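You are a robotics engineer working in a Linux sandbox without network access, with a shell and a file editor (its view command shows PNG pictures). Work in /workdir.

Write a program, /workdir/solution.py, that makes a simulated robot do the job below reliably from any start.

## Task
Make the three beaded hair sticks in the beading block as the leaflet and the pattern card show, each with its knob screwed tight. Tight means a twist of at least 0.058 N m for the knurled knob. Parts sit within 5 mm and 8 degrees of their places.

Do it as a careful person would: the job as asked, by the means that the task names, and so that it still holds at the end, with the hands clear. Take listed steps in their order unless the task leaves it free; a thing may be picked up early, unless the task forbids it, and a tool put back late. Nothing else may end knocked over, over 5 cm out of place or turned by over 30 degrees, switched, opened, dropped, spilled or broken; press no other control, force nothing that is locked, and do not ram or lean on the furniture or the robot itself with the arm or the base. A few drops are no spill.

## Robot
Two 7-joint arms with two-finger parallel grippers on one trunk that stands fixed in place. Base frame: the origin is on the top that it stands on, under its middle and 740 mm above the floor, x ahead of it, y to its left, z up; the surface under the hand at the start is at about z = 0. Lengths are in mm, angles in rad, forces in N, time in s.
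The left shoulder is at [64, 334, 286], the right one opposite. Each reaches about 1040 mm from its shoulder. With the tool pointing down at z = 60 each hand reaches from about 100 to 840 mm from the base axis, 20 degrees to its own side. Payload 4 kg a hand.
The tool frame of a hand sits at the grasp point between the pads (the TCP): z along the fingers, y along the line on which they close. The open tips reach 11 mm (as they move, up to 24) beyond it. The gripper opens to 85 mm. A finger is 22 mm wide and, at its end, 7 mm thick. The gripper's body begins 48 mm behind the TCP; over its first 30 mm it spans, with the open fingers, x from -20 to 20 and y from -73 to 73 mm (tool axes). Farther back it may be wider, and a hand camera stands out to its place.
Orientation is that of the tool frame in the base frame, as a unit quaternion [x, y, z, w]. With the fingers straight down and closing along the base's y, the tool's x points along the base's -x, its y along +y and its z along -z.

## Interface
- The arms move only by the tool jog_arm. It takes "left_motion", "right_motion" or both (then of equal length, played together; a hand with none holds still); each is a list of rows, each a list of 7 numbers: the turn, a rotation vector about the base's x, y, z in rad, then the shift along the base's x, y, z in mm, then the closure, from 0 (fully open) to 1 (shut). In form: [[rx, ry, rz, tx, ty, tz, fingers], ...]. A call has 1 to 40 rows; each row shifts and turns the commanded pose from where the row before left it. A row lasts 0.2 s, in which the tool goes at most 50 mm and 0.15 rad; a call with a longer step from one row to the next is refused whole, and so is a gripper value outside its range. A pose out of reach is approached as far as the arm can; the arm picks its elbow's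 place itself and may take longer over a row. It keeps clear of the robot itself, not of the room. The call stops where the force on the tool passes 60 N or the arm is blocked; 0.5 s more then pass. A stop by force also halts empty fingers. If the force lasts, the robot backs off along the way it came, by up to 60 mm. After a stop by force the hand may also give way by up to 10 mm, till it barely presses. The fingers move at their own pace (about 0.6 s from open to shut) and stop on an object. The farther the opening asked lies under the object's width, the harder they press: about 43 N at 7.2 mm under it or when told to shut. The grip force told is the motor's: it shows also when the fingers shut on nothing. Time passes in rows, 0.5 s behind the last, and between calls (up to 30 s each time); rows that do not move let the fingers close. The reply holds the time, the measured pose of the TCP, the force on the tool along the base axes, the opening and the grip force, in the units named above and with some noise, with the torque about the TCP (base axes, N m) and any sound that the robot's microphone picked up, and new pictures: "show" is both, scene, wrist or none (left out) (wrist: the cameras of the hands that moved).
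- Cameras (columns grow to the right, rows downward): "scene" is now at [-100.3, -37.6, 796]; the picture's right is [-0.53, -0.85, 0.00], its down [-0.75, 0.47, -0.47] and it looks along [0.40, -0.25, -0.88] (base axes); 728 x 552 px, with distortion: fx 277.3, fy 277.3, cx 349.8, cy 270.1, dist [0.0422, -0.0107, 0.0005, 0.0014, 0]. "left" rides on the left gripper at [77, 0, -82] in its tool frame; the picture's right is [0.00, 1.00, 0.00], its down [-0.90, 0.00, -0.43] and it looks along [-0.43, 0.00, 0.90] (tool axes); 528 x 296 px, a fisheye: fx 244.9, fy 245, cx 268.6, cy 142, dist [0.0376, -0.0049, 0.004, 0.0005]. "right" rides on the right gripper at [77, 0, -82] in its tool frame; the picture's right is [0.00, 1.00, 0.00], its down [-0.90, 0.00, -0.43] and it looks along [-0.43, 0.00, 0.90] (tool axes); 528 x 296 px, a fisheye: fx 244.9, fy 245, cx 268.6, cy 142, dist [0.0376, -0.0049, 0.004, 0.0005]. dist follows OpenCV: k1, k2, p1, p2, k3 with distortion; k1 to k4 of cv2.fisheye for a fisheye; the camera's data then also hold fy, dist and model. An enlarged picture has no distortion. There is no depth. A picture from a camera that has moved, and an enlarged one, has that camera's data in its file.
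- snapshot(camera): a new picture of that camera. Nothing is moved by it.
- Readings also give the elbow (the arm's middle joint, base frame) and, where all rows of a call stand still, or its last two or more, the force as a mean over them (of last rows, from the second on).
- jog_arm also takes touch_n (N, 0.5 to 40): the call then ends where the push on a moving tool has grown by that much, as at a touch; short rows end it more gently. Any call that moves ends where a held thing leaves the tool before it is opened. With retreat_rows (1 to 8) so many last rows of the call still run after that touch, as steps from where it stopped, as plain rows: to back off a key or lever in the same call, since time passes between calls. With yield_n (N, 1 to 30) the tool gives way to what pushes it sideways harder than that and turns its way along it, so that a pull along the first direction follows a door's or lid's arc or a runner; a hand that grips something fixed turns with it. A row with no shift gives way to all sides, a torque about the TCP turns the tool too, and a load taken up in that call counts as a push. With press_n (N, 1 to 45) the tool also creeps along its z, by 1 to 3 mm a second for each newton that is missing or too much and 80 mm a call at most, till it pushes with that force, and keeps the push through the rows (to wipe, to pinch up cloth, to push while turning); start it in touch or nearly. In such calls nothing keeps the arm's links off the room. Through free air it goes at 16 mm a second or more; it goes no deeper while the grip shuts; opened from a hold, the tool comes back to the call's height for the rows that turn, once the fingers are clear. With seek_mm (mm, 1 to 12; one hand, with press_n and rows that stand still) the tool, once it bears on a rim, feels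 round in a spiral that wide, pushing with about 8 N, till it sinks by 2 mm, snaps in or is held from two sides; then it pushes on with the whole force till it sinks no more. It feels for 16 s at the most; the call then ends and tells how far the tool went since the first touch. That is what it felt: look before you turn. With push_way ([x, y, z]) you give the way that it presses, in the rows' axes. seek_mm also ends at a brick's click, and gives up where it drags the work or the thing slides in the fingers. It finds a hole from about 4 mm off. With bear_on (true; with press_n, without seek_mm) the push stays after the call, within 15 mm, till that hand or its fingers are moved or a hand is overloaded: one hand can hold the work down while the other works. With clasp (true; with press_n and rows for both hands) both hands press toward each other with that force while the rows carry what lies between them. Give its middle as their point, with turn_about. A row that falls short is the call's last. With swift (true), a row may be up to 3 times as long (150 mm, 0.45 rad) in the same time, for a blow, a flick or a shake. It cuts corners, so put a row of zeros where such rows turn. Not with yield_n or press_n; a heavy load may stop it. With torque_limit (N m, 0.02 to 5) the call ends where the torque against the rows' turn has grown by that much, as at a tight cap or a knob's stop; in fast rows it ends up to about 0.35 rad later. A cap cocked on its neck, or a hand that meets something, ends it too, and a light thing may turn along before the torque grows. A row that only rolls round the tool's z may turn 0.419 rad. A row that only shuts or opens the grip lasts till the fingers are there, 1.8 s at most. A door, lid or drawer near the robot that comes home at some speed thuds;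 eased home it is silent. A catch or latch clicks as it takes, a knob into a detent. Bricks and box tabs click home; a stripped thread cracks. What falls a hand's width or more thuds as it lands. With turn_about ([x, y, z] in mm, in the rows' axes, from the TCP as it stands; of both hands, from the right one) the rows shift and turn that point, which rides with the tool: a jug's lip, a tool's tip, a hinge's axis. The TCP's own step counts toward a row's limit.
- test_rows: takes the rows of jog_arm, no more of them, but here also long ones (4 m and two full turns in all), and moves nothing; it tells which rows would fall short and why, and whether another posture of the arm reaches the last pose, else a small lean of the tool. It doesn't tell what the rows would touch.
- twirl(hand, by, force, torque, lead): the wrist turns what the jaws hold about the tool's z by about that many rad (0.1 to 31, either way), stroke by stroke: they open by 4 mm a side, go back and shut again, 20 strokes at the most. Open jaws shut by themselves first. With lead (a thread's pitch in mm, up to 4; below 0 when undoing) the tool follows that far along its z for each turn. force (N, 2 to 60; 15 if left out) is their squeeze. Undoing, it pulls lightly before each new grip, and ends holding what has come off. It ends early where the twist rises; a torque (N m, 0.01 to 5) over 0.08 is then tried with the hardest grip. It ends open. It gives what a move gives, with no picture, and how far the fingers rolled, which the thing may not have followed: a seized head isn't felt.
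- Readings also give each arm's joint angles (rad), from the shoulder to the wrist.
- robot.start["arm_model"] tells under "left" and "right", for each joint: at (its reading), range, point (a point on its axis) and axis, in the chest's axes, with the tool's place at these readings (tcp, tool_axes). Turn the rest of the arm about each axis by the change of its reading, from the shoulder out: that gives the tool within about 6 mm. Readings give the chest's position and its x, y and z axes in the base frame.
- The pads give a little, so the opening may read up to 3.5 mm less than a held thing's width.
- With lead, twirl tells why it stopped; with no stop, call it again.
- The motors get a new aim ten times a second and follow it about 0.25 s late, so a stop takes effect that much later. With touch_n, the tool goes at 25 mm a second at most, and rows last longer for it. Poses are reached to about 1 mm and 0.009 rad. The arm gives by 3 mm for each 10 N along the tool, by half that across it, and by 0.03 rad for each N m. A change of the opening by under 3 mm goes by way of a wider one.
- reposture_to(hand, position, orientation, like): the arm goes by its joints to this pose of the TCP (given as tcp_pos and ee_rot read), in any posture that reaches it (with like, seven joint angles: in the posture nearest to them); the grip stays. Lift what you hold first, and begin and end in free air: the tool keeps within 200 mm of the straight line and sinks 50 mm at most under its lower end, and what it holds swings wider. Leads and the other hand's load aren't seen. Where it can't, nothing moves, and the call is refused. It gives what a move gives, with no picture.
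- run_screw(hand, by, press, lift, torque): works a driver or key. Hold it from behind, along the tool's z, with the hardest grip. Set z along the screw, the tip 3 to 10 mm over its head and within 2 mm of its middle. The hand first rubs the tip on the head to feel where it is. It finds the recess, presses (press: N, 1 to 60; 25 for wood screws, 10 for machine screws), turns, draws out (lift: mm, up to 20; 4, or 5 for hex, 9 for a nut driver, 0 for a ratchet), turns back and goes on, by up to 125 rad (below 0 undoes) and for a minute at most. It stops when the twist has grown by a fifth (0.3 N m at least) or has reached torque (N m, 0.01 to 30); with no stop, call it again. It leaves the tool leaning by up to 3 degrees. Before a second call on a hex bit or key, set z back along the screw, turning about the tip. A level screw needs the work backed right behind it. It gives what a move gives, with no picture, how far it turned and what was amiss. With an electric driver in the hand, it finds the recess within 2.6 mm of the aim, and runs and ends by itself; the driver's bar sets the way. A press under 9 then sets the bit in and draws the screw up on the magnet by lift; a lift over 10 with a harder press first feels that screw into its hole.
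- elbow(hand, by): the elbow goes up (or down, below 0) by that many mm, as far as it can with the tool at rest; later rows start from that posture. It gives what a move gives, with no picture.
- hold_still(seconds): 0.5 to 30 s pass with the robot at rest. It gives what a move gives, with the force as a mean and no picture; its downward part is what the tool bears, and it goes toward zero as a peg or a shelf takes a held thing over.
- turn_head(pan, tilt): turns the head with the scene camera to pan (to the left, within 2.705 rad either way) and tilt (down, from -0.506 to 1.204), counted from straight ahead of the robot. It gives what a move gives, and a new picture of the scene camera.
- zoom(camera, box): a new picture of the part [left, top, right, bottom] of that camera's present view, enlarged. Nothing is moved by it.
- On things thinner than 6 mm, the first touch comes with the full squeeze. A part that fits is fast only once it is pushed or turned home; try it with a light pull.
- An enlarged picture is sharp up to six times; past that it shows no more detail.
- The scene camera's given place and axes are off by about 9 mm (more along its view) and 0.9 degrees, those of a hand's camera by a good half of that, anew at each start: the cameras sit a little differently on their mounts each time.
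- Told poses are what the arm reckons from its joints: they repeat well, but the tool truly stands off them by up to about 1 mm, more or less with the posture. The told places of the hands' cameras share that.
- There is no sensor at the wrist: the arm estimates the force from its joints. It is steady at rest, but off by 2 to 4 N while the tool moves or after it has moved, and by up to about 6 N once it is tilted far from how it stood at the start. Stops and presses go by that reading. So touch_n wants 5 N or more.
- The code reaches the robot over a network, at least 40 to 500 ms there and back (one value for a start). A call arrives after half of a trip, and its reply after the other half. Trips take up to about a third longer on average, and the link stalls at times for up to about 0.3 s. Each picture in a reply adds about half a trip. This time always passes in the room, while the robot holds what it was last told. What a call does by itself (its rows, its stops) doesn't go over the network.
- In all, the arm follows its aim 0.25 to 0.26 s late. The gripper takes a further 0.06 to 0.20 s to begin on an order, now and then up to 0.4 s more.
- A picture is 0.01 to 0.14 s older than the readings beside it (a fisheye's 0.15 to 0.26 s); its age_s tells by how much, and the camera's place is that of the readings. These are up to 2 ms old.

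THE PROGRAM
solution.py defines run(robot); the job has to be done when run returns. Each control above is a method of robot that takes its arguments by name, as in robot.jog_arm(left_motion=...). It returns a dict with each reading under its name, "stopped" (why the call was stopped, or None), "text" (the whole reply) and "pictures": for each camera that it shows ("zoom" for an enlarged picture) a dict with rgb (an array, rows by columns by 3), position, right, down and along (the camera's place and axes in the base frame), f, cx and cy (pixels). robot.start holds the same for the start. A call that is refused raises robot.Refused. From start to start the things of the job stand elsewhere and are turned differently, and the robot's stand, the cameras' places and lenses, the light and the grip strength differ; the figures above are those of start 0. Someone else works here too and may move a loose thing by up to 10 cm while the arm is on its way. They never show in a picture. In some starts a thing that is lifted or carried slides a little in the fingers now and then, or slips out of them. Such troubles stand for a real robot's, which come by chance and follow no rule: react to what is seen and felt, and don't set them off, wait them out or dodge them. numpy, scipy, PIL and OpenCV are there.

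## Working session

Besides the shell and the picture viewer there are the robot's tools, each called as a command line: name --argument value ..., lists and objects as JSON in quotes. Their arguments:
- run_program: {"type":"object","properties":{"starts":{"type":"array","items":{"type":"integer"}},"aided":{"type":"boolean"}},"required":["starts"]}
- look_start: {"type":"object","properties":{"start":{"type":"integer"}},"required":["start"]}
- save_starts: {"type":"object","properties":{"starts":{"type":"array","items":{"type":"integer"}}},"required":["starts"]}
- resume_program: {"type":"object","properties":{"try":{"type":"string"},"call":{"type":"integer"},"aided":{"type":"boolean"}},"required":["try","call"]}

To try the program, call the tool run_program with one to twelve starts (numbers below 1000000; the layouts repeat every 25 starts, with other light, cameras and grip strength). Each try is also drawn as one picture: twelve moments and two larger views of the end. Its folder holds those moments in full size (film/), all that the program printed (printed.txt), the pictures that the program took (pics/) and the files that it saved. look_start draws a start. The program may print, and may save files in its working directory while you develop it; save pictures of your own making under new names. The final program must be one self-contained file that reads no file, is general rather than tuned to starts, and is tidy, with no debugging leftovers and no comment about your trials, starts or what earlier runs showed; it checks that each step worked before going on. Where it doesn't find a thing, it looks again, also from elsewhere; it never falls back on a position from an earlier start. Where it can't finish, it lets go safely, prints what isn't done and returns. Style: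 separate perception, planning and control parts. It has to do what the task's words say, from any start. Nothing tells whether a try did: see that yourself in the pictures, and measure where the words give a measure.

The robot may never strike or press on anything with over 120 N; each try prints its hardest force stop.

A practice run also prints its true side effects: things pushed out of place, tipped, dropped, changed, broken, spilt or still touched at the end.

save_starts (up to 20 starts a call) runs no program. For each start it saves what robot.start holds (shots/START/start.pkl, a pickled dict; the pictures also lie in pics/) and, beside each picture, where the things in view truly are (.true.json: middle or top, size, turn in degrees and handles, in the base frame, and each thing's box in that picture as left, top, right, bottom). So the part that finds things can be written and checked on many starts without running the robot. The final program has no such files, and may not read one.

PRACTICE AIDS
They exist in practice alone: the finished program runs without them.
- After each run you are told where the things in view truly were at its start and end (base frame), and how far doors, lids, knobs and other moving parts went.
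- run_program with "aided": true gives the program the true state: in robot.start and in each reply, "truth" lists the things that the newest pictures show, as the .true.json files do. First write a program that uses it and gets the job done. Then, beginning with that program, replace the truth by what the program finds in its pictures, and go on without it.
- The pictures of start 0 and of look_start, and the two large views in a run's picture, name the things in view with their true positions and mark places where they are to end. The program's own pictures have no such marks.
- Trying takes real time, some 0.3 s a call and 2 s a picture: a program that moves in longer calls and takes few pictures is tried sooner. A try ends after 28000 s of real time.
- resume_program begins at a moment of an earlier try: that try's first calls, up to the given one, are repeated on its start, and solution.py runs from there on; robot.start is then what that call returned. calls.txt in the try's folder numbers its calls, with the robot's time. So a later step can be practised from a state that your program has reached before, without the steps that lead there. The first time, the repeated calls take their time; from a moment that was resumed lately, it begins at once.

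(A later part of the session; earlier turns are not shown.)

run_program --starts '[50,52,57,59,89,13,15,20,21,22,23,24]' --aided false

```text
start 50: the program ran to its end; ended at 1551 s after 795 calls; force stops 0; side effects: none; picture: runs/041_start50/film.png
truly, at the start (base frame, mm): hair stick middle [29.0, -210.0, 20.0], turned 45.0 degrees; cube bead middle [311.0, -245.0, 7.0], turned -130.0 degrees; disc bead middle [169.0, -393.0, 5.0], turned -77.0 degrees; barrel bead middle [288.0, -425.0, 7.0], turned -44.0 degrees; hexagon bead middle [364.0, -455.0, 8.0], turned -155.0 degrees; hair stick middle [63.0, -176.0, 20.0], turned 45.0 degrees; barrel bead middle [195.0, -552.0, 7.0], turned 27.0 degrees; hexagon bead middle [535.0, -750.0, 6.0], turned -71.0 degrees; cube bead middle [501.0, -459.0, 7.0], turned -56.0 degrees; disc bead middle [129.0, -284.0, 5.0], turned 165.0 degrees; hair stick middle [97.0, -142.0, 20.0], turned 45.0 degrees; disc bead middle [402.0, -446.0, 13.0], turned 44.0 degrees; cube bead middle [547.0, -474.0, 7.0], turned 110.0 degrees; hexagon bead middle [198.0, -482.0, 6.0], turned 57.0 degrees; barrel bead middle [630.0, -677.0, 7.0], turned -158.0 degrees; knurled knob middle [170.0, -514.0, 8.0], turned -144.0 degrees
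truly, at the end (base frame, mm): hair stick middle [276.0, -330.0, 89.0], turned -32.0 degrees; cube bead middle [277.0, -328.0, 150.0], turned -139.0 degrees; disc bead middle [223.0, -276.0, 135.0], turned -79.0 degrees; barrel bead middle [224.0, -275.0, 147.0], turned -1.0 degrees; hexagon bead middle [277.0, -329.0, 137.0], turned 160.0 degrees; hair stick middle [329.0, -386.0, 89.0], turned -31.0 degrees; barrel bead middle [276.0, -329.0, 124.0], turned 68.0 degrees; hexagon bead middle [223.0, -274.0, 160.0], turned -18.0 degrees; cube bead middle [223.0, -275.0, 124.0], turned -47.0 degrees; disc bead middle [277.0, -328.0, 161.0], turned -18.0 degrees; hair stick middle [223.0, -277.0, 89.0], turned -61.0 degrees; disc bead middle [328.0, -386.0, 121.0], turned 58.0 degrees; cube bead middle [328.0, -386.0, 133.0], turned 132.0 degrees; hexagon bead middle [328.0, -386.0, 146.0], turned 40.0 degrees; barrel bead middle [329.0, -386.0, 159.0], turned -123.0 degrees; knurled knob middle [223.0, -274.0, 173.0], turned 3.0 degrees
stick 1 is done
stick 2 is done
stick 3 is done

start 52: the program ran to its end; ended at 968 s after 597 calls; force stops 0; side effects: none; picture: runs/041_start52/film.png
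truly, at the start (base frame, mm): hair stick middle [29.0, -210.0, 20.0], turned 45.0 degrees; cube bead middle [494.0, -632.0, 15.0], turned 119.0 degrees; disc bead middle [559.0, -714.0, 5.0], turned -175.0 degrees; barrel bead middle [568.0, -457.0, 7.0], turned -116.0 degrees; hexagon bead middle [186.0, -333.0, 6.0], turned -53.0 degrees; hair stick middle [63.0, -176.0, 20.0], turned 45.0 degrees; barrel bead middle [301.0, -477.0, 7.0], turned 26.0 degrees; hexagon bead middle [330.0, -618.0, 6.0], turned -89.0 degrees; cube bead middle [268.0, -231.0, 7.0], turned -130.0 degrees; disc bead middle [235.0, -472.0, 5.0], turned -54.0 degrees; hair stick middle [97.0, -142.0, 20.0], turned 45.0 degrees; disc bead middle [461.0, -388.0, 5.0], turned 84.0 degrees; cube bead middle [283.0, -428.0, 7.0], turned 7.0 degrees; hexagon bead middle [164.0, -446.0, 6.0], turned 116.0 degrees; barrel bead middle [575.0, -503.0, 7.0], turned 179.0 degrees; knurled knob middle [472.0, -261.0, 8.0], turned 131.0 degrees
truly, at the end (base frame, mm): hair stick middle [225.0, -279.0, 89.0], turned -29.0 degrees; cube bead middle [226.0, -278.0, 124.0], turned 139.0 degrees; disc bead middle [329.0, -386.0, 122.0], turned -175.0 degrees; barrel bead middle [568.0, -457.0, 7.0], turned -116.0 degrees; hexagon bead middle [186.0, -333.0, 6.0], turned -53.0 degrees; hair stick middle [329.0, -386.0, 89.0], turned -34.0 degrees; barrel bead middle [276.0, -333.0, 124.0], turned 40.0 degrees; hexagon bead middle [330.0, -618.0, 6.0], turned -89.0 degrees; cube bead middle [268.0, -231.0, 7.0], turned -130.0 degrees; disc bead middle [235.0, -472.0, 5.0], turned -54.0 degrees; hair stick middle [276.0, -333.0, 89.0], turned -55.0 degrees; disc bead middle [328.0, -386.0, 131.0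], turned 83.0 degrees; cube bead middle [283.0, -428.0, 7.0], turned 7.0 degrees; hexagon bead middle [164.0, -446.0, 6.0], turned 116.0 degrees; barrel bead middle [575.0, -503.0, 7.0], turned 179.0 degrees; knurled knob middle [472.0, -261.0, 8.0], turned 131.0 degrees
trying again: the white part is not where it was
trying again: the white bead is not on its stick
trying again: the white part is not where it was
trying again: the white part is not where it was
trying again: the white part is not where it was
trying again: the white part is not where it was
trying again: the white part is not where it was
trying again: no white part is to be seen
trying again: no white part is to be seen
trying again: no white part is to be seen
trying again: no white part is to be seen
trying again: no white part is to be seen
trying again: no white part is to be seen
trying again: no white part is to be seen
trying again: no white part is to be seen
trying again: no white part is to be seen
trying again: no white part is to be seen
trying again: no white part is to be seen
giving up: no white part is to be seen
stick 1 is not done: the white bead is not on, the pink bead is not on, the yellow bead is not on, its knob is not tight
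stick 2 is not done: the yellow bead is not on, the teal bead is not on, the red bead is not on, its knob is not tight
stick 3 is not done: the blue bead is not on, the green bead is not on, the pink bead is not on, its knob is not tight

start 57: the program ran to its end; ended at 1631 s after 744 calls; force stops 0; side effects: none; picture: runs/041_start57/film.png
truly, at the start (base frame, mm): hair stick middle [29.0, -210.0, 20.0], turned 45.0 degrees; cube bead middle [447.0, -355.0, 7.0], turned 126.0 degrees; disc bead middle [296.0, -249.0, 5.0], turned -19.0 degrees; barrel bead middle [640.0, -588.0, 7.0], turned 174.0 degrees; hexagon bead middle [360.0, -288.0, 6.0], turned 135.0 degrees; hair stick middle [63.0, -176.0, 20.0], turned 45.0 degrees; barrel bead middle [515.0, -486.0, 7.0], turned 169.0 degrees; hexagon bead middle [527.0, -449.0, 6.0], turned 133.0 degrees; cube bead middle [623.0, -686.0, 7.0], turned 10.0 degrees; disc bead middle [131.0, -401.0, 5.0], turned -67.0 degrees; hair stick middle [97.0, -142.0, 20.0], turned 45.0 degrees; disc bead middle [587.0, -496.0, 5.0], turned 126.0 degrees; cube bead middle [410.0, -550.0, 15.0], turned 22.0 degrees; hexagon bead middle [165.0, -441.0, 6.0], turned -11.0 degrees; barrel bead middle [305.0, -623.0, 7.0], turned -23.0 degrees; knurled knob middle [369.0, -733.0, 8.0], turned -70.0 degrees
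truly, at the end (base frame, mm): hair stick middle [276.0, -330.0, 89.0], turned -31.0 degrees; cube bead middle [277.0, -328.0, 150.0], turned 130.0 degrees; disc bead middle [329.0, -384.0, 121.0], turned -90.0 degrees; barrel bead middle [328.0, -383.0, 159.0], turned 163.0 degrees; hexagon bead middle [277.0, -328.0, 137.0], turned 100.0 degrees; hair stick middle [329.0, -384.0, 89.0], turned -47.0 degrees; barrel bead middle [277.0, -328.0, 124.0], turned -145.0 degrees; hexagon bead middle [222.0, -276.0, 160.0], turned 148.0 degrees; cube bead middle [223.0, -276.0, 124.0], turned 32.0 degrees; disc bead middle [277.0, -327.0, 161.0], turned -40.0 degrees; hair stick middle [223.0, -277.0, 89.0], turned -75.0 degrees; disc bead middle [222.0, -276.0, 135.0], turned 114.0 degrees; cube bead middle [328.0, -383.0, 133.0], turned 33.0 degrees; hexagon bead middle [328.0, -383.0, 146.0], turned 31.0 degrees; barrel bead middle [222.0, -276.0, 147.0], turned 23.0 degrees; knurled knob middle [222.0, -275.0, 173.0], turned 45.0 degrees
trying again: the pink part is not where it was
stick 1 is done
stick 2 is done
stick 3 is done

start 59: the program ran to its end; ended at 1612 s after 799 calls; force stops 0; side effects: none; picture: runs/041_start59/film.png
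truly, at the start (base frame, mm): hair stick middle [29.0, -210.0, 20.0], turned 45.0 degrees; cube bead middle [219.0, -347.0, 7.0], turned 125.0 degrees; disc bead middle [277.0, -479.0, 5.0], turned -53.0 degrees; barrel bead middle [473.0, -780.0, 7.0], turned 153.0 degrees; hexagon bead middle [702.0, -556.0, 6.0], turned -84.0 degrees; hair stick middle [63.0, -176.0, 20.0], turned 45.0 degrees; barrel bead middle [181.0, -321.0, 7.0], turned -121.0 degrees; hexagon bead middle [415.0, -329.0, 6.0], turned 117.0 degrees; cube bead middle [644.0, -697.0, 7.0], turned 124.0 degrees; disc bead middle [602.0, -540.0, 5.0], turned -64.0 degrees; hair stick middle [97.0, -142.0, 20.0], turned 45.0 degrees; disc bead middle [503.0, -464.0, 5.0], turned 0.0 degrees; cube bead middle [470.0, -388.0, 7.0], turned -95.0 degrees; hexagon bead middle [621.0, -597.0, 6.0], turned 18.0 degrees; barrel bead middle [354.0, -441.0, 7.0], turned -14.0 degrees; knurled knob middle [443.0, -543.0, 16.0], turned -110.0 degrees
truly, at the end (base frame, mm): hair stick middle [277.0, -334.0, 89.0], turned 137.0 degrees; cube bead middle [223.0, -283.0, 124.0], turned -50.0 degrees; disc bead middle [327.0, -387.0, 121.0], turned 130.0 degrees; barrel bead middle [326.0, -388.0, 159.0], turned -16.0 degrees; hexagon bead middle [223.0, -284.0, 160.0], turned -81.0 degrees; hair stick middle [328.0, -387.0, 89.0], turned 125.0 degrees; barrel bead middle [278.0, -334.0, 124.0], turned -164.0 degrees; hexagon bead middle [278.0, -334.0, 137.0], turned -120.0 degrees; cube bead middle [278.0, -335.0, 150.0], turned -92.0 degrees; disc bead middle [279.0, -335.0, 161.0], turned 97.0 degrees; hair stick middle [223.0, -281.0, 89.0], turned -59.0 degrees; disc bead middle [223.0, -283.0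, 135.0], turned 25.0 degrees; cube bead middle [326.0, -387.0, 133.0], turned 15.0 degrees; hexagon bead middle [326.0, -387.0, 146.0], turned -108.0 degrees; barrel bead middle [223.0, -283.0, 147.0], turned 25.0 degrees; knurled knob middle [325.0, -388.0, 173.0], turned 137.0 degrees
stick 1 is done
stick 2 is done
stick 3 is done

start 89: the program ran to its end; ended at 2257 s after 994 calls; force stops 0; side effects: none; picture: runs/041_start89/film.png
truly, at the start (base frame, mm): hair stick middle [29.0, -210.0, 20.0], turned 45.0 degrees; cube bead middle [218.0, -421.0, 7.0], turned -88.0 degrees; disc bead middle [363.0, -539.0, 13.0], turned -159.0 degrees; barrel bead middle [405.0, -697.0, 7.0], turned 69.0 degrees; hexagon bead middle [404.0, -765.0, 6.0], turned 174.0 degrees; hair stick middle [63.0, -176.0, 20.0], turned 45.0 degrees; barrel bead middle [533.0, -464.0, 7.0], turned 74.0 degrees; hexagon bead middle [241.0, -496.0, 6.0], turned 7.0 degrees; cube bead middle [262.0, -612.0, 7.0], turned 111.0 degrees; disc bead middle [427.0, -565.0, 13.0], turned 145.0 degrees; hair stick middle [97.0, -142.0, 20.0], turned 45.0 degrees; disc bead middle [588.0, -751.0, 5.0], turned 26.0 degrees; cube bead middle [558.0, -429.0, 7.0], turned -126.0 degrees; hexagon bead middle [301.0, -416.0, 6.0], turned -42.0 degrees; barrel bead middle [459.0, -347.0, 7.0], turned 79.0 degrees; knurled knob middle [423.0, -412.0, 8.0], turned 80.0 degrees
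truly, at the end (base frame, mm): hair stick middle [278.0, -332.0, 89.0], turned -20.0 degrees; cube bead middle [221.0, -277.0, 124.0], turned -63.0 degrees; disc bead middle [327.0, -385.0, 121.0], turned -157.0 degrees; barrel bead middle [220.0, -277.0, 147.0], turned 102.0 degrees; hexagon bead middle [279.0, -333.0, 137.0], turned -159.0 degrees; hair stick middle [328.0, -385.0, 89.0], turned -27.0 degrees; barrel bead middle [279.0, -333.0, 124.0], turned 52.0 degrees; hexagon bead middle [220.0, -277.0, 160.0], turned -78.0 degrees; cube bead middle [279.0, -332.0, 150.0], turned -179.0 degrees; disc bead middle [279.0, -333.0, 161.0], turned -167.0 degrees; hair stick middle [221.0, -278.0, 89.0], turned -60.0 degrees; disc bead middle [220.0, -277.0, 135.0], turned 42.0 degrees; cube bead middle [327.0, -386.0, 133.0], turned -44.0 degrees; hexagon bead middle [327.0, -386.0, 146.0], turned -15.0 degrees; barrel bead middle [327.0, -386.0, 159.0], turned 61.0 degrees; knurled knob middle [280.0, -332.0, 173.0], turned 73.0 degrees
trying again: the knob does not get tight
trying again: the knob is not on its stick
stick 1 is done
stick 2 is done
stick 3 is done

start 13: the program ran to its end; ended at 1513 s after 798 calls; force stops 0; side effects: none; picture: runs/041_start13/film.png
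truly, at the start (base frame, mm): hair stick middle [29.0, -210.0, 20.0], turned 45.0 degrees; cube bead middle [494.0, -648.0, 15.0], turned 13.0 degrees; disc bead middle [640.0, -561.0, 5.0], turned 149.0 degrees; barrel bead middle [531.0, -717.0, 7.0], turned -135.0 degrees; hexagon bead middle [435.0, -570.0, 14.0], turned 57.0 degrees; hair stick middle [63.0, -176.0, 20.0], turned 45.0 degrees; barrel bead middle [369.0, -558.0, 15.0], turned 103.0 degrees; hexagon bead middle [609.0, -639.0, 6.0], turned -86.0 degrees; cube bead middle [306.0, -455.0, 7.0], turned -96.0 degrees; disc bead middle [485.0, -434.0, 5.0], turned -53.0 degrees; hair stick middle [97.0, -142.0, 20.0], turned 45.0 degrees; disc bead middle [134.0, -419.0, 5.0], turned -127.0 degrees; cube bead middle [263.0, -412.0, 7.0], turned 54.0 degrees; hexagon bead middle [255.0, -531.0, 6.0], turned -120.0 degrees; barrel bead middle [139.0, -266.0, 7.0], turned -147.0 degrees; knurled knob middle [340.0, -699.0, 8.0], turned -135.0 degrees
truly, at the end (base frame, mm): hair stick middle [277.0, -332.0, 89.0], turned -46.0 degrees; cube bead middle [223.0, -278.0, 124.0], turned 113.0 degrees; disc bead middle [223.0, -278.0, 135.0], turned 52.0 degrees; barrel bead middle [222.0, -278.0, 147.0], turned -121.0 degrees; hexagon bead middle [277.0, -333.0, 137.0], turned 88.0 degrees; hair stick middle [331.0, -385.0, 89.0], turned -47.0 degrees; barrel bead middle [277.0, -332.0, 124.0], turned 146.0 degrees; hexagon bead middle [222.0, -278.0, 160.0], turned -129.0 degrees; cube bead middle [278.0, -332.0, 150.0], turned -63.0 degrees; disc bead middle [278.0, -333.0, 161.0], turned -55.0 degrees; hair stick middle [223.0, -278.0, 89.0], turned -78.0 degrees; disc bead middle [331.0, -386.0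, 121.0], turned -112.0 degrees; cube bead middle [332.0, -386.0, 133.0], turned 29.0 degrees; hexagon bead middle [332.0, -386.0, 146.0], turned -92.0 degrees; barrel bead middle [333.0, -385.0, 159.0], turned -5.0 degrees; knurled knob middle [223.0, -278.0, 173.0], turned -2.0 degrees
stick 1 is done
stick 2 is done
stick 3 is done

start 15: the program ran to its end; ended at 1647 s after 807 calls; force stops 0; side effects: none; picture: runs/041_start15/film.png
truly, at the start (base frame, mm): hair stick middle [29.0, -210.0, 20.0], turned 45.0 degrees; cube bead middle [399.0, -482.0, 15.0], turned -96.0 degrees; disc bead middle [200.0, -334.0, 5.0], turned 64.0 degrees; barrel bead middle [427.0, -551.0, 15.0], turned -103.0 degrees; hexagon bead middle [577.0, -702.0, 6.0], turned -156.0 degrees; hair stick middle [63.0, -176.0, 20.0], turned 45.0 degrees; barrel bead middle [361.0, -343.0, 7.0], turned -22.0 degrees; hexagon bead middle [552.0, -455.0, 6.0], turned -144.0 degrees; cube bead middle [155.0, -479.0, 7.0], turned -97.0 degrees; disc bead middle [297.0, -436.0, 5.0], turned -4.0 degrees; hair stick middle [97.0, -142.0, 20.0], turned 45.0 degrees; disc bead middle [543.0, -789.0, 5.0], turned 56.0 degrees; cube bead middle [288.0, -642.0, 7.0], turned 158.0 degrees; hexagon bead middle [502.0, -594.0, 14.0], turned 135.0 degrees; barrel bead middle [510.0, -660.0, 15.0], turned -166.0 degrees; knurled knob middle [544.0, -729.0, 8.0], turned 93.0 degrees
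truly, at the end (base frame, mm): hair stick middle [275.0, -334.0, 89.0], turned -90.0 degrees; cube bead middle [273.0, -336.0, 150.0], turned -99.0 degrees; disc bead middle [325.0, -386.0, 121.0], turned 63.0 degrees; barrel bead middle [324.0, -386.0, 159.0], turned -76.0 degrees; hexagon bead middle [273.0, -336.0, 137.0], turned 172.0 degrees; hair stick middle [326.0, -386.0, 89.0], turned -30.0 degrees; barrel bead middle [274.0, -336.0, 124.0], turned -104.0 degrees; hexagon bead middle [227.0, -282.0, 160.0], turned -77.0 degrees; cube bead middle [226.0, -281.0, 124.0], turned -133.0 degrees; disc bead middle [273.0, -337.0, 161.0], turned 14.0 degrees; hair stick middle [225.0, -280.0, 89.0], turned -61.0 degrees; disc bead middle [226.0, -281.0, 135.0], turned 113.0 degrees; cube bead middle [325.0, -386.0, 133.0], turned -136.0 degrees; hexagon bead middle [324.0, -386.0, 146.0], turned 163.0 degrees; barrel bead middle [226.0, -282.0, 147.0], turned -107.0 degrees; knurled knob middle [323.0, -386.0, 173.0], turned -134.0 degrees
trying again: something is in the way of the fingers
stick 1 is done
stick 2 is done
stick 3 is done

start 20: the program ran to its end; ended at 1483 s after 730 calls; force stops 0; side effects: none; picture: runs/041_start20/film.png
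truly, at the start (base frame, mm): hair stick middle [29.0, -210.0, 20.0], turned 45.0 degrees; cube bead middle [582.0, -729.0, 7.0], turned -62.0 degrees; disc bead middle [425.0, -376.0, 5.0], turned -108.0 degrees; barrel bead middle [487.0, -457.0, 7.0], turned -144.0 degrees; hexagon bead middle [312.0, -668.0, 6.0], turned -11.0 degrees; hair stick middle [63.0, -176.0, 20.0], turned 45.0 degrees; barrel bead middle [194.0, -356.0, 7.0], turned 121.0 degrees; hexagon bead middle [389.0, -736.0, 6.0], turned 60.0 degrees; cube bead middle [184.0, -427.0, 7.0], turned -58.0 degrees; disc bead middle [345.0, -705.0, 5.0], turned -7.0 degrees; hair stick middle [97.0, -142.0, 20.0], turned 45.0 degrees; disc bead middle [532.0, -442.0, 5.0], turned -20.0 degrees; cube bead middle [411.0, -289.0, 7.0], turned 112.0 degrees; hexagon bead middle [554.0, -689.0, 6.0], turned 8.0 degrees; barrel bead middle [253.0, -520.0, 7.0], turned 28.0 degrees; knurled knob middle [404.0, -440.0, 16.0], turned -70.0 degrees
truly, at the end (base frame, mm): hair stick middle [276.0, -331.0, 89.0], turned -36.0 degrees; cube bead middle [277.0, -329.0, 150.0], turned -52.0 degrees; disc bead middle [329.0, -382.0, 121.0], turned -95.0 degrees; barrel bead middle [328.0, -380.0, 159.0], turned -126.0 degrees; hexagon bead middle [222.0, -275.0, 160.0], turned 43.0 degrees; hair stick middle [329.0, -383.0, 89.0], turned -33.0 degrees; barrel bead middle [276.0, -330.0, 124.0], turned 86.0 degrees; hexagon bead middle [277.0, -329.0, 137.0], turned 100.0 degrees; cube bead middle [222.0, -276.0, 124.0], turned -135.0 degrees; disc bead middle [277.0, -329.0, 161.0], turned 29.0 degrees; hair stick middle [223.0, -277.0, 89.0], turned -64.0 degrees; disc bead middle [222.0, -276.0, 135.0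], turned 14.0 degrees; cube bead middle [328.0, -381.0, 133.0], turned 132.0 degrees; hexagon bead middle [328.0, -381.0, 146.0], turned -19.0 degrees; barrel bead middle [222.0, -275.0, 147.0], turned 42.0 degrees; knurled knob middle [222.0, -274.0, 173.0], turned 70.0 degrees
stick 1 is done
stick 2 is done
stick 3 is done

start 21: the program ran to its end; ended at 1533 s after 770 calls; force stops 0; side effects: none; picture: runs/041_start21/film.png
truly, at the start (base frame, mm): hair stick middle [29.0, -210.0, 20.0], turned 45.0 degrees; cube bead middle [542.0, -699.0, 7.0], turned -13.0 degrees; disc bead middle [194.0, -474.0, 5.0], turned -133.0 degrees; barrel bead middle [542.0, -477.0, 7.0], turned -89.0 degrees; hexagon bead middle [581.0, -505.0, 6.0], turned -176.0 degrees; hair stick middle [63.0, -176.0, 20.0], turned 45.0 degrees; barrel bead middle [366.0, -483.0, 15.0], turned -175.0 degrees; hexagon bead middle [479.0, -804.0, 6.0], turned 40.0 degrees; cube bead middle [488.0, -453.0, 7.0], turned 13.0 degrees; disc bead middle [367.0, -275.0, 5.0], turned -52.0 degrees; hair stick middle [97.0, -142.0, 20.0], turned 45.0 degrees; disc bead middle [224.0, -376.0, 5.0], turned 26.0 degrees; cube bead middle [652.0, -590.0, 7.0], turned -20.0 degrees; hexagon bead middle [523.0, -743.0, 6.0], turned -139.0 degrees; barrel bead middle [232.0, -593.0, 7.0], turned -33.0 degrees; knurled knob middle [575.0, -670.0, 8.0], turned 145.0 degrees
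truly, at the end (base frame, mm): hair stick middle [276.0, -330.0, 89.0], turned -34.0 degrees; cube bead middle [224.0, -276.0, 124.0], turned 32.0 degrees; disc bead middle [327.0, -383.0, 121.0], turned -126.0 degrees; barrel bead middle [224.0, -276.0, 147.0], turned -74.0 degrees; hexagon bead middle [277.0, -328.0, 137.0], turned -141.0 degrees; hair stick middle [328.0, -384.0, 89.0], turned -47.0 degrees; barrel bead middle [276.0, -329.0, 124.0], turned -134.0 degrees; hexagon bead middle [225.0, -276.0, 160.0], turned 99.0 degrees; cube bead middle [277.0, -328.0, 150.0], turned 39.0 degrees; disc bead middle [277.0, -328.0, 161.0], turned -41.0 degrees; hair stick middle [223.0, -278.0, 89.0], turned -64.0 degrees; disc bead middle [224.0, -276.0, 135.0], turned -35.0 degrees; cube bead middle [327.0, -383.0, 133.0], turned -61.0 degrees; hexagon bead middle [326.0, -383.0, 146.0], turned -93.0 degrees; barrel bead middle [326.0, -382.0, 159.0], turned 10.0 degrees; knurled knob middle [326.0, -382.0, 173.0], turned -126.0 degrees
trying again: the fingers did not shut on what they went for
trying again: the white part is not where it was
stick 1 is done
stick 2 is done
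stick 3 is done

start 22: the program ran to its end; ended at 1460 s after 730 calls; force stops 0; side effects: none; picture: runs/041_start22/film.png
truly, at the start (base frame, mm): hair stick middle [29.0, -210.0, 20.0], turned 45.0 degrees; cube bead middle [123.0, -409.0, 7.0], turned -33.0 degrees; disc bead middle [294.0, -617.0, 5.0], turned -6.0 degrees; barrel bead middle [429.0, -705.0, 7.0], turned 117.0 degrees; hexagon bead middle [385.0, -662.0, 6.0], turned -39.0 degrees; hair stick middle [63.0, -176.0, 20.0], turned 45.0 degrees; barrel bead middle [260.0, -557.0, 7.0], turned 108.0 degrees; hexagon bead middle [371.0, -331.0, 6.0], turned 132.0 degrees; cube bead middle [518.0, -616.0, 15.0], turned -157.0 degrees; disc bead middle [503.0, -813.0, 5.0], turned -123.0 degrees; hair stick middle [97.0, -142.0, 20.0], turned 45.0 degrees; disc bead middle [168.0, -498.0, 5.0], turned 176.0 degrees; cube bead middle [425.0, -259.0, 7.0], turned -112.0 degrees; hexagon bead middle [427.0, -367.0, 6.0], turned -81.0 degrees; barrel bead middle [316.0, -660.0, 7.0], turned -126.0 degrees; knurled knob middle [550.0, -495.0, 8.0], turned -144.0 degrees
truly, at the end (base frame, mm): hair stick middle [276.0, -331.0, 89.0], turned -44.0 degrees; cube bead middle [276.0, -329.0, 150.0], turned -56.0 degrees; disc bead middle [222.0, -276.0, 135.0], turned 34.0 degrees; barrel bead middle [222.0, -276.0, 147.0], turned 161.0 degrees; hexagon bead middle [222.0, -276.0, 160.0], turned -31.0 degrees; hair stick middle [327.0, -385.0, 89.0], turned -31.0 degrees; barrel bead middle [276.0, -329.0, 124.0], turned 114.0 degrees; hexagon bead middle [276.0, -329.0, 137.0], turned 50.0 degrees; cube bead middle [222.0, -277.0, 124.0], turned -147.0 degrees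; disc bead middle [276.0, -329.0, 161.0], turned -17.0 degrees; hair stick middle [223.0, -277.0, 89.0], turned -73.0 degrees; disc bead middle [326.0, -385.0, 121.0], turned -169.0 degrees; cube bead middle [326.0, -385.0, 133.0], turned -139.0 degrees; hexagon bead middle [325.0, -384.0, 146.0], turned -79.0 degrees; barrel bead middle [325.0, -384.0, 159.0], turned -70.0 degrees; knurled knob middle [325.0, -384.0, 173.0], turned -26.0 degrees
stick 1 is done
stick 2 is done
stick 3 is done

start 23: the program ran to its end; ended at 1525 s after 781 calls; force stops 0; side effects: none; picture: runs/041_start23/film.png
truly, at the start (base frame, mm): hair stick middle [29.0, -210.0, 20.0], turned 45.0 degrees; cube bead middle [616.0, -524.0, 7.0], turned 120.0 degrees; disc bead middle [192.0, -388.0, 5.0], turned 110.0 degrees; barrel bead middle [254.0, -563.0, 7.0], turned -169.0 degrees; hexagon bead middle [488.0, -559.0, 14.0], turned 152.0 degrees; hair stick middle [63.0, -176.0, 20.0], turned 45.0 degrees; barrel bead middle [361.0, -649.0, 7.0], turned 149.0 degrees; hexagon bead middle [233.0, -449.0, 6.0], turned 110.0 degrees; cube bead middle [603.0, -596.0, 7.0], turned 125.0 degrees; disc bead middle [388.0, -710.0, 5.0], turned 170.0 degrees; hair stick middle [97.0, -142.0, 20.0], turned 45.0 degrees; disc bead middle [290.0, -501.0, 5.0], turned -16.0 degrees; cube bead middle [468.0, -657.0, 15.0], turned -19.0 degrees; hexagon bead middle [371.0, -326.0, 6.0], turned -16.0 degrees; barrel bead middle [285.0, -439.0, 7.0], turned -3.0 degrees; knurled knob middle [160.0, -465.0, 8.0], turned -54.0 degrees
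truly, at the end (base frame, mm): hair stick middle [275.0, -330.0, 89.0], turned -93.0 degrees; cube bead middle [223.0, -278.0, 124.0], turned 123.0 degrees; disc bead middle [223.0, -278.0, 135.0], turned 70.0 degrees; barrel bead middle [223.0, -278.0, 147.0], turned -169.0 degrees; hexagon bead middle [223.0, -278.0, 160.0], turned 148.0 degrees; hair stick middle [327.0, -385.0, 89.0], turned -28.0 degrees; barrel bead middle [275.0, -329.0, 124.0], turned 154.0 degrees; hexagon bead middle [275.0, -329.0, 137.0], turned 43.0 degrees; cube bead middle [275.0, -329.0, 150.0], turned 69.0 degrees; disc bead middle [274.0, -328.0, 161.0], turned 162.0 degrees; hair stick middle [223.0, -279.0, 89.0], turned -75.0 degrees; disc bead middle [326.0, -386.0, 121.0], turned 33.0 degrees; cube bead middle [325.0, -385.0, 133.0], turned 48.0 degrees; hexagon bead middle [325.0, -385.0, 146.0], turned -12.0 degrees; barrel bead middle [325.0, -385.0, 159.0], turned 29.0 degrees; knurled knob middle [324.0, -385.0, 173.0], turned 50.0 degrees
stick 1 is done
stick 2 is done
stick 3 is done

start 24: the program ran to its end; ended at 1659 s after 849 calls; force stops 0; side effects: none; picture: runs/041_start24/film.png
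truly, at the start (base frame, mm): hair stick middle [29.0, -210.0, 20.0], turned 45.0 degrees; cube bead middle [275.0, -425.0, 7.0], turned 34.0 degrees; disc bead middle [134.0, -441.0, 5.0], turned 21.0 degrees; barrel bead middle [494.0, -454.0, 7.0], turned 107.0 degrees; hexagon bead middle [678.0, -589.0, 6.0], turned 79.0 degrees; hair stick middle [63.0, -176.0, 20.0], turned 45.0 degrees; barrel bead middle [431.0, -619.0, 15.0], turned 8.0 degrees; hexagon bead middle [514.0, -494.0, 6.0], turned -51.0 degrees; cube bead middle [396.0, -308.0, 7.0], turned -132.0 degrees; disc bead middle [200.0, -510.0, 5.0], turned -100.0 degrees; hair stick middle [97.0, -142.0, 20.0], turned 45.0 degrees; disc bead middle [382.0, -669.0, 5.0], turned -143.0 degrees; cube bead middle [494.0, -388.0, 7.0], turned 125.0 degrees; hexagon bead middle [400.0, -719.0, 6.0], turned -102.0 degrees; barrel bead middle [424.0, -390.0, 7.0], turned 91.0 degrees; knurled knob middle [361.0, -521.0, 16.0], turned 39.0 degrees
truly, at the end (base frame, mm): hair stick middle [275.0, -333.0, 89.0], turned -75.0 degrees; cube bead middle [220.0, -280.0, 124.0], turned 51.0 degrees; disc bead middle [219.0, -280.0, 135.0], turned 40.0 degrees; barrel bead middle [328.0, -389.0, 159.0], turned 105.0 degrees; hexagon bead middle [219.0, -281.0, 160.0], turned 110.0 degrees; hair stick middle [329.0, -387.0, 89.0], turned -29.0 degrees; barrel bead middle [275.0, -333.0, 124.0], turned 8.0 degrees; hexagon bead middle [275.0, -334.0, 137.0], turned -62.0 degrees; cube bead middle [275.0, -333.0, 150.0], turned 178.0 degrees; disc bead middle [274.0, -334.0, 161.0], turned -108.0 degrees; hair stick middle [221.0, -280.0, 89.0], turned -56.0 degrees; disc bead middle [328.0, -388.0, 121.0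], turned -117.0 degrees; cube bead middle [328.0, -388.0, 133.0], turned 137.0 degrees; hexagon bead middle [328.0, -389.0, 146.0], turned -14.0 degrees; barrel bead middle [220.0, -280.0, 147.0], turned 157.0 degrees; knurled knob middle [275.0, -334.0, 173.0], turned -40.0 degrees
stick 1 is done
stick 2 is done
stick 3 is done
```

```bash
cd /workdir; ls runs/041_start52 | head; ls runs/041_start52/pics | wc -l; grep -n "" runs/041_start52/calls.txt | sed -n 150,260p | cut -c1-150; cat dev/pp.py
```

```text
calls.txt
film
film.png
pics
printed.txt
solution.py
484
150:150 294.6 s test_rows
151:151 295.5 s jog_arm
152:152 299.4 s jog_arm
153:153 301.5 s jog_arm
154:154 302.8 s jog_arm
155:155 304.9 s jog_arm
156:156 313.3 s reposture_to
157:157 314.6 s jog_arm
158:158 317.7 s reposture_to
159:159 317.9 s test_rows
160:160 319.2 s jog_arm
161:161 320.4 s hold_still
162:162 320.6 s zoom
163:163 321.4 s test_rows
164:164 322.8 s jog_arm
165:165 324.7 s jog_arm
166:166 325.9 s hold_still
167:167 326.1 s zoom
168:168 327.0 s test_rows
169:169 327.9 s jog_arm
170:170 330.8 s jog_arm
171:171 332.1 s jog_arm
172:172 334.0 s jog_arm
173:173 337.3 s reposture_to
174:174 337.5 s test_rows
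175:175 338.4 s jog_arm
176:176 339.6 s hold_still
177:177 339.7 s zoom
178:178 341.5 s jog_arm
179:179 342.4 s jog_arm
180:180 346.9 s jog_arm
181:181 348.3 s jog_arm
182:182 349.7 s jog_arm
183:183 351.0 s hold_still
184:184 351.2 s zoom
185:185 351.9 s test_rows
186:186 353.0 s jog_arm
187:187 354.9 s jog_arm
188:188 356.0 s hold_still
189:189 356.2 s zoom
190:190 358.3 s test_rows
191:191 359.7 s jog_arm
192:192 361.0 s jog_arm
193:193 362.1 s hold_still
194:194 362.3 s zoom
195:195 364.8 s test_rows
196:196 365.6 s jog_arm
197:197 368.5 s jog_arm
198:198 369.6 s jog_arm
199:199 371.5 s jog_arm
200:200 371.9 s test_rows
201:201 373.5 s jog_arm
202:202 374.4 s jog_arm
203:203 375.5 s hold_still
204:204 375.7 s zoom
205:205 377.6 s jog_arm
206:206 384.3 s jog_arm
207:207 385.8 s jog_arm
208:208 387.5 s jog_arm
209:209 388.7 s hold_still
210:210 388.9 s zoom
211:211 389.5 s test_rows
212:212 390.6 s jog_arm
213:213 392.4 s jog_arm
214:214 393.6 s hold_still
215:215 393.8 s zoom
216:216 395.0 s jog_arm
217:217 396.2 s hold_still
218:218 396.4 s snapshot
219:219 396.6 s zoom
220:220 400.2 s reposture_to
221:221 400.4 s test_rows
222:222 401.6 s hold_still
223:223 401.8 s zoom
224:224 403.4 s test_rows
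225:225 404.8 s jog_arm
226:226 406.2 s jog_arm
227:227 407.4 s hold_still
228:228 407.6 s zoom
229:229 409.5 s test_rows
230:230 410.4 s jog_arm
231:231 413.5 s jog_arm
232:232 414.7 s jog_arm
233:233 416.7 s jog_arm
234:234 420.7 s reposture_to
235:235 420.9 s test_rows
236:236 421.8 s jog_arm
237:237 422.9 s hold_still
238:238 423.1 s zoom
239:239 425.0 s jog_arm
240:240 425.9 s jog_arm
241:241 432.5 s jog_arm
242:242 433.6 s jog_arm
243:243 435.3 s jog_arm
244:244 436.4 s hold_still
245:245 436.6 s zoom
246:246 440.9 s reposture_to
247:247 442.4 s jog_arm
248:248 443.6 s hold_still
249:249 443.8 s snapshot
250:250 444.0 s zoom
251:251 444.3 s zoom
252:252 448.4 s reposture_to
253:253 449.6 s hold_still
254:254 449.7 s snapshot
255:255 450.0 s zoom
256:256 450.3 s zoom
257:257 459.5 s reposture_to
258:258 460.7 s hold_still
259:259 460.9 s snapshot
260:260 461.2 s zoom
"""pp.py RUN CALL... : sheet of the pictures taken at these calls"""
exec(open('/workdir/dev/lib.py').read())
import re
def shots(run):
    F=sorted(glob.glob(f'/workdir/runs/{run}/pics/*.png'),key=lambda f:int(f.split('/')[-1].split('_')[0]))[3:]; k=0; out={}
    for line in open(f'/workdir/runs/{run}/log.txt'):
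        m=re.match(r'\s*(\d+) t=\s*([\d.]+) cpu=\s*[\d.]+ (\w+) (\w) (.*)',line)
        if m and m.group(3) in('snaps','zoom'): out[int(m.group(1))]=(F[k],m.group(4),m.group(5)); k+=1
    return out
def vw(run,S,n): return view(S[n][0],np.array(states(run)[-1]['seats'][S[n][1]=='r']))
if __name__=='__main__':
    run=sys.argv[1]; S=shots(run); ims=[]
    for a in sys.argv[2:]:
        lo,hi=(map(int,a.split('-')) if '-' in a else (int(a),int(a)))
        for n in S:
            if lo<=n<=hi:
                im=cv2.imread(S[n][0]); im=cv2.resize(im,None,fx=260/im.shape[0],fy=260/im.shape[0])[:,:260] if im.shape[0]==im.shape[1] else cv2.resize(im,(260,146))
                cv2.putText(im,str(n),(3,13),0,.45,(0,0,255),1); ims.append(im)
    sheet(ims,min(5,len(ims)))
```

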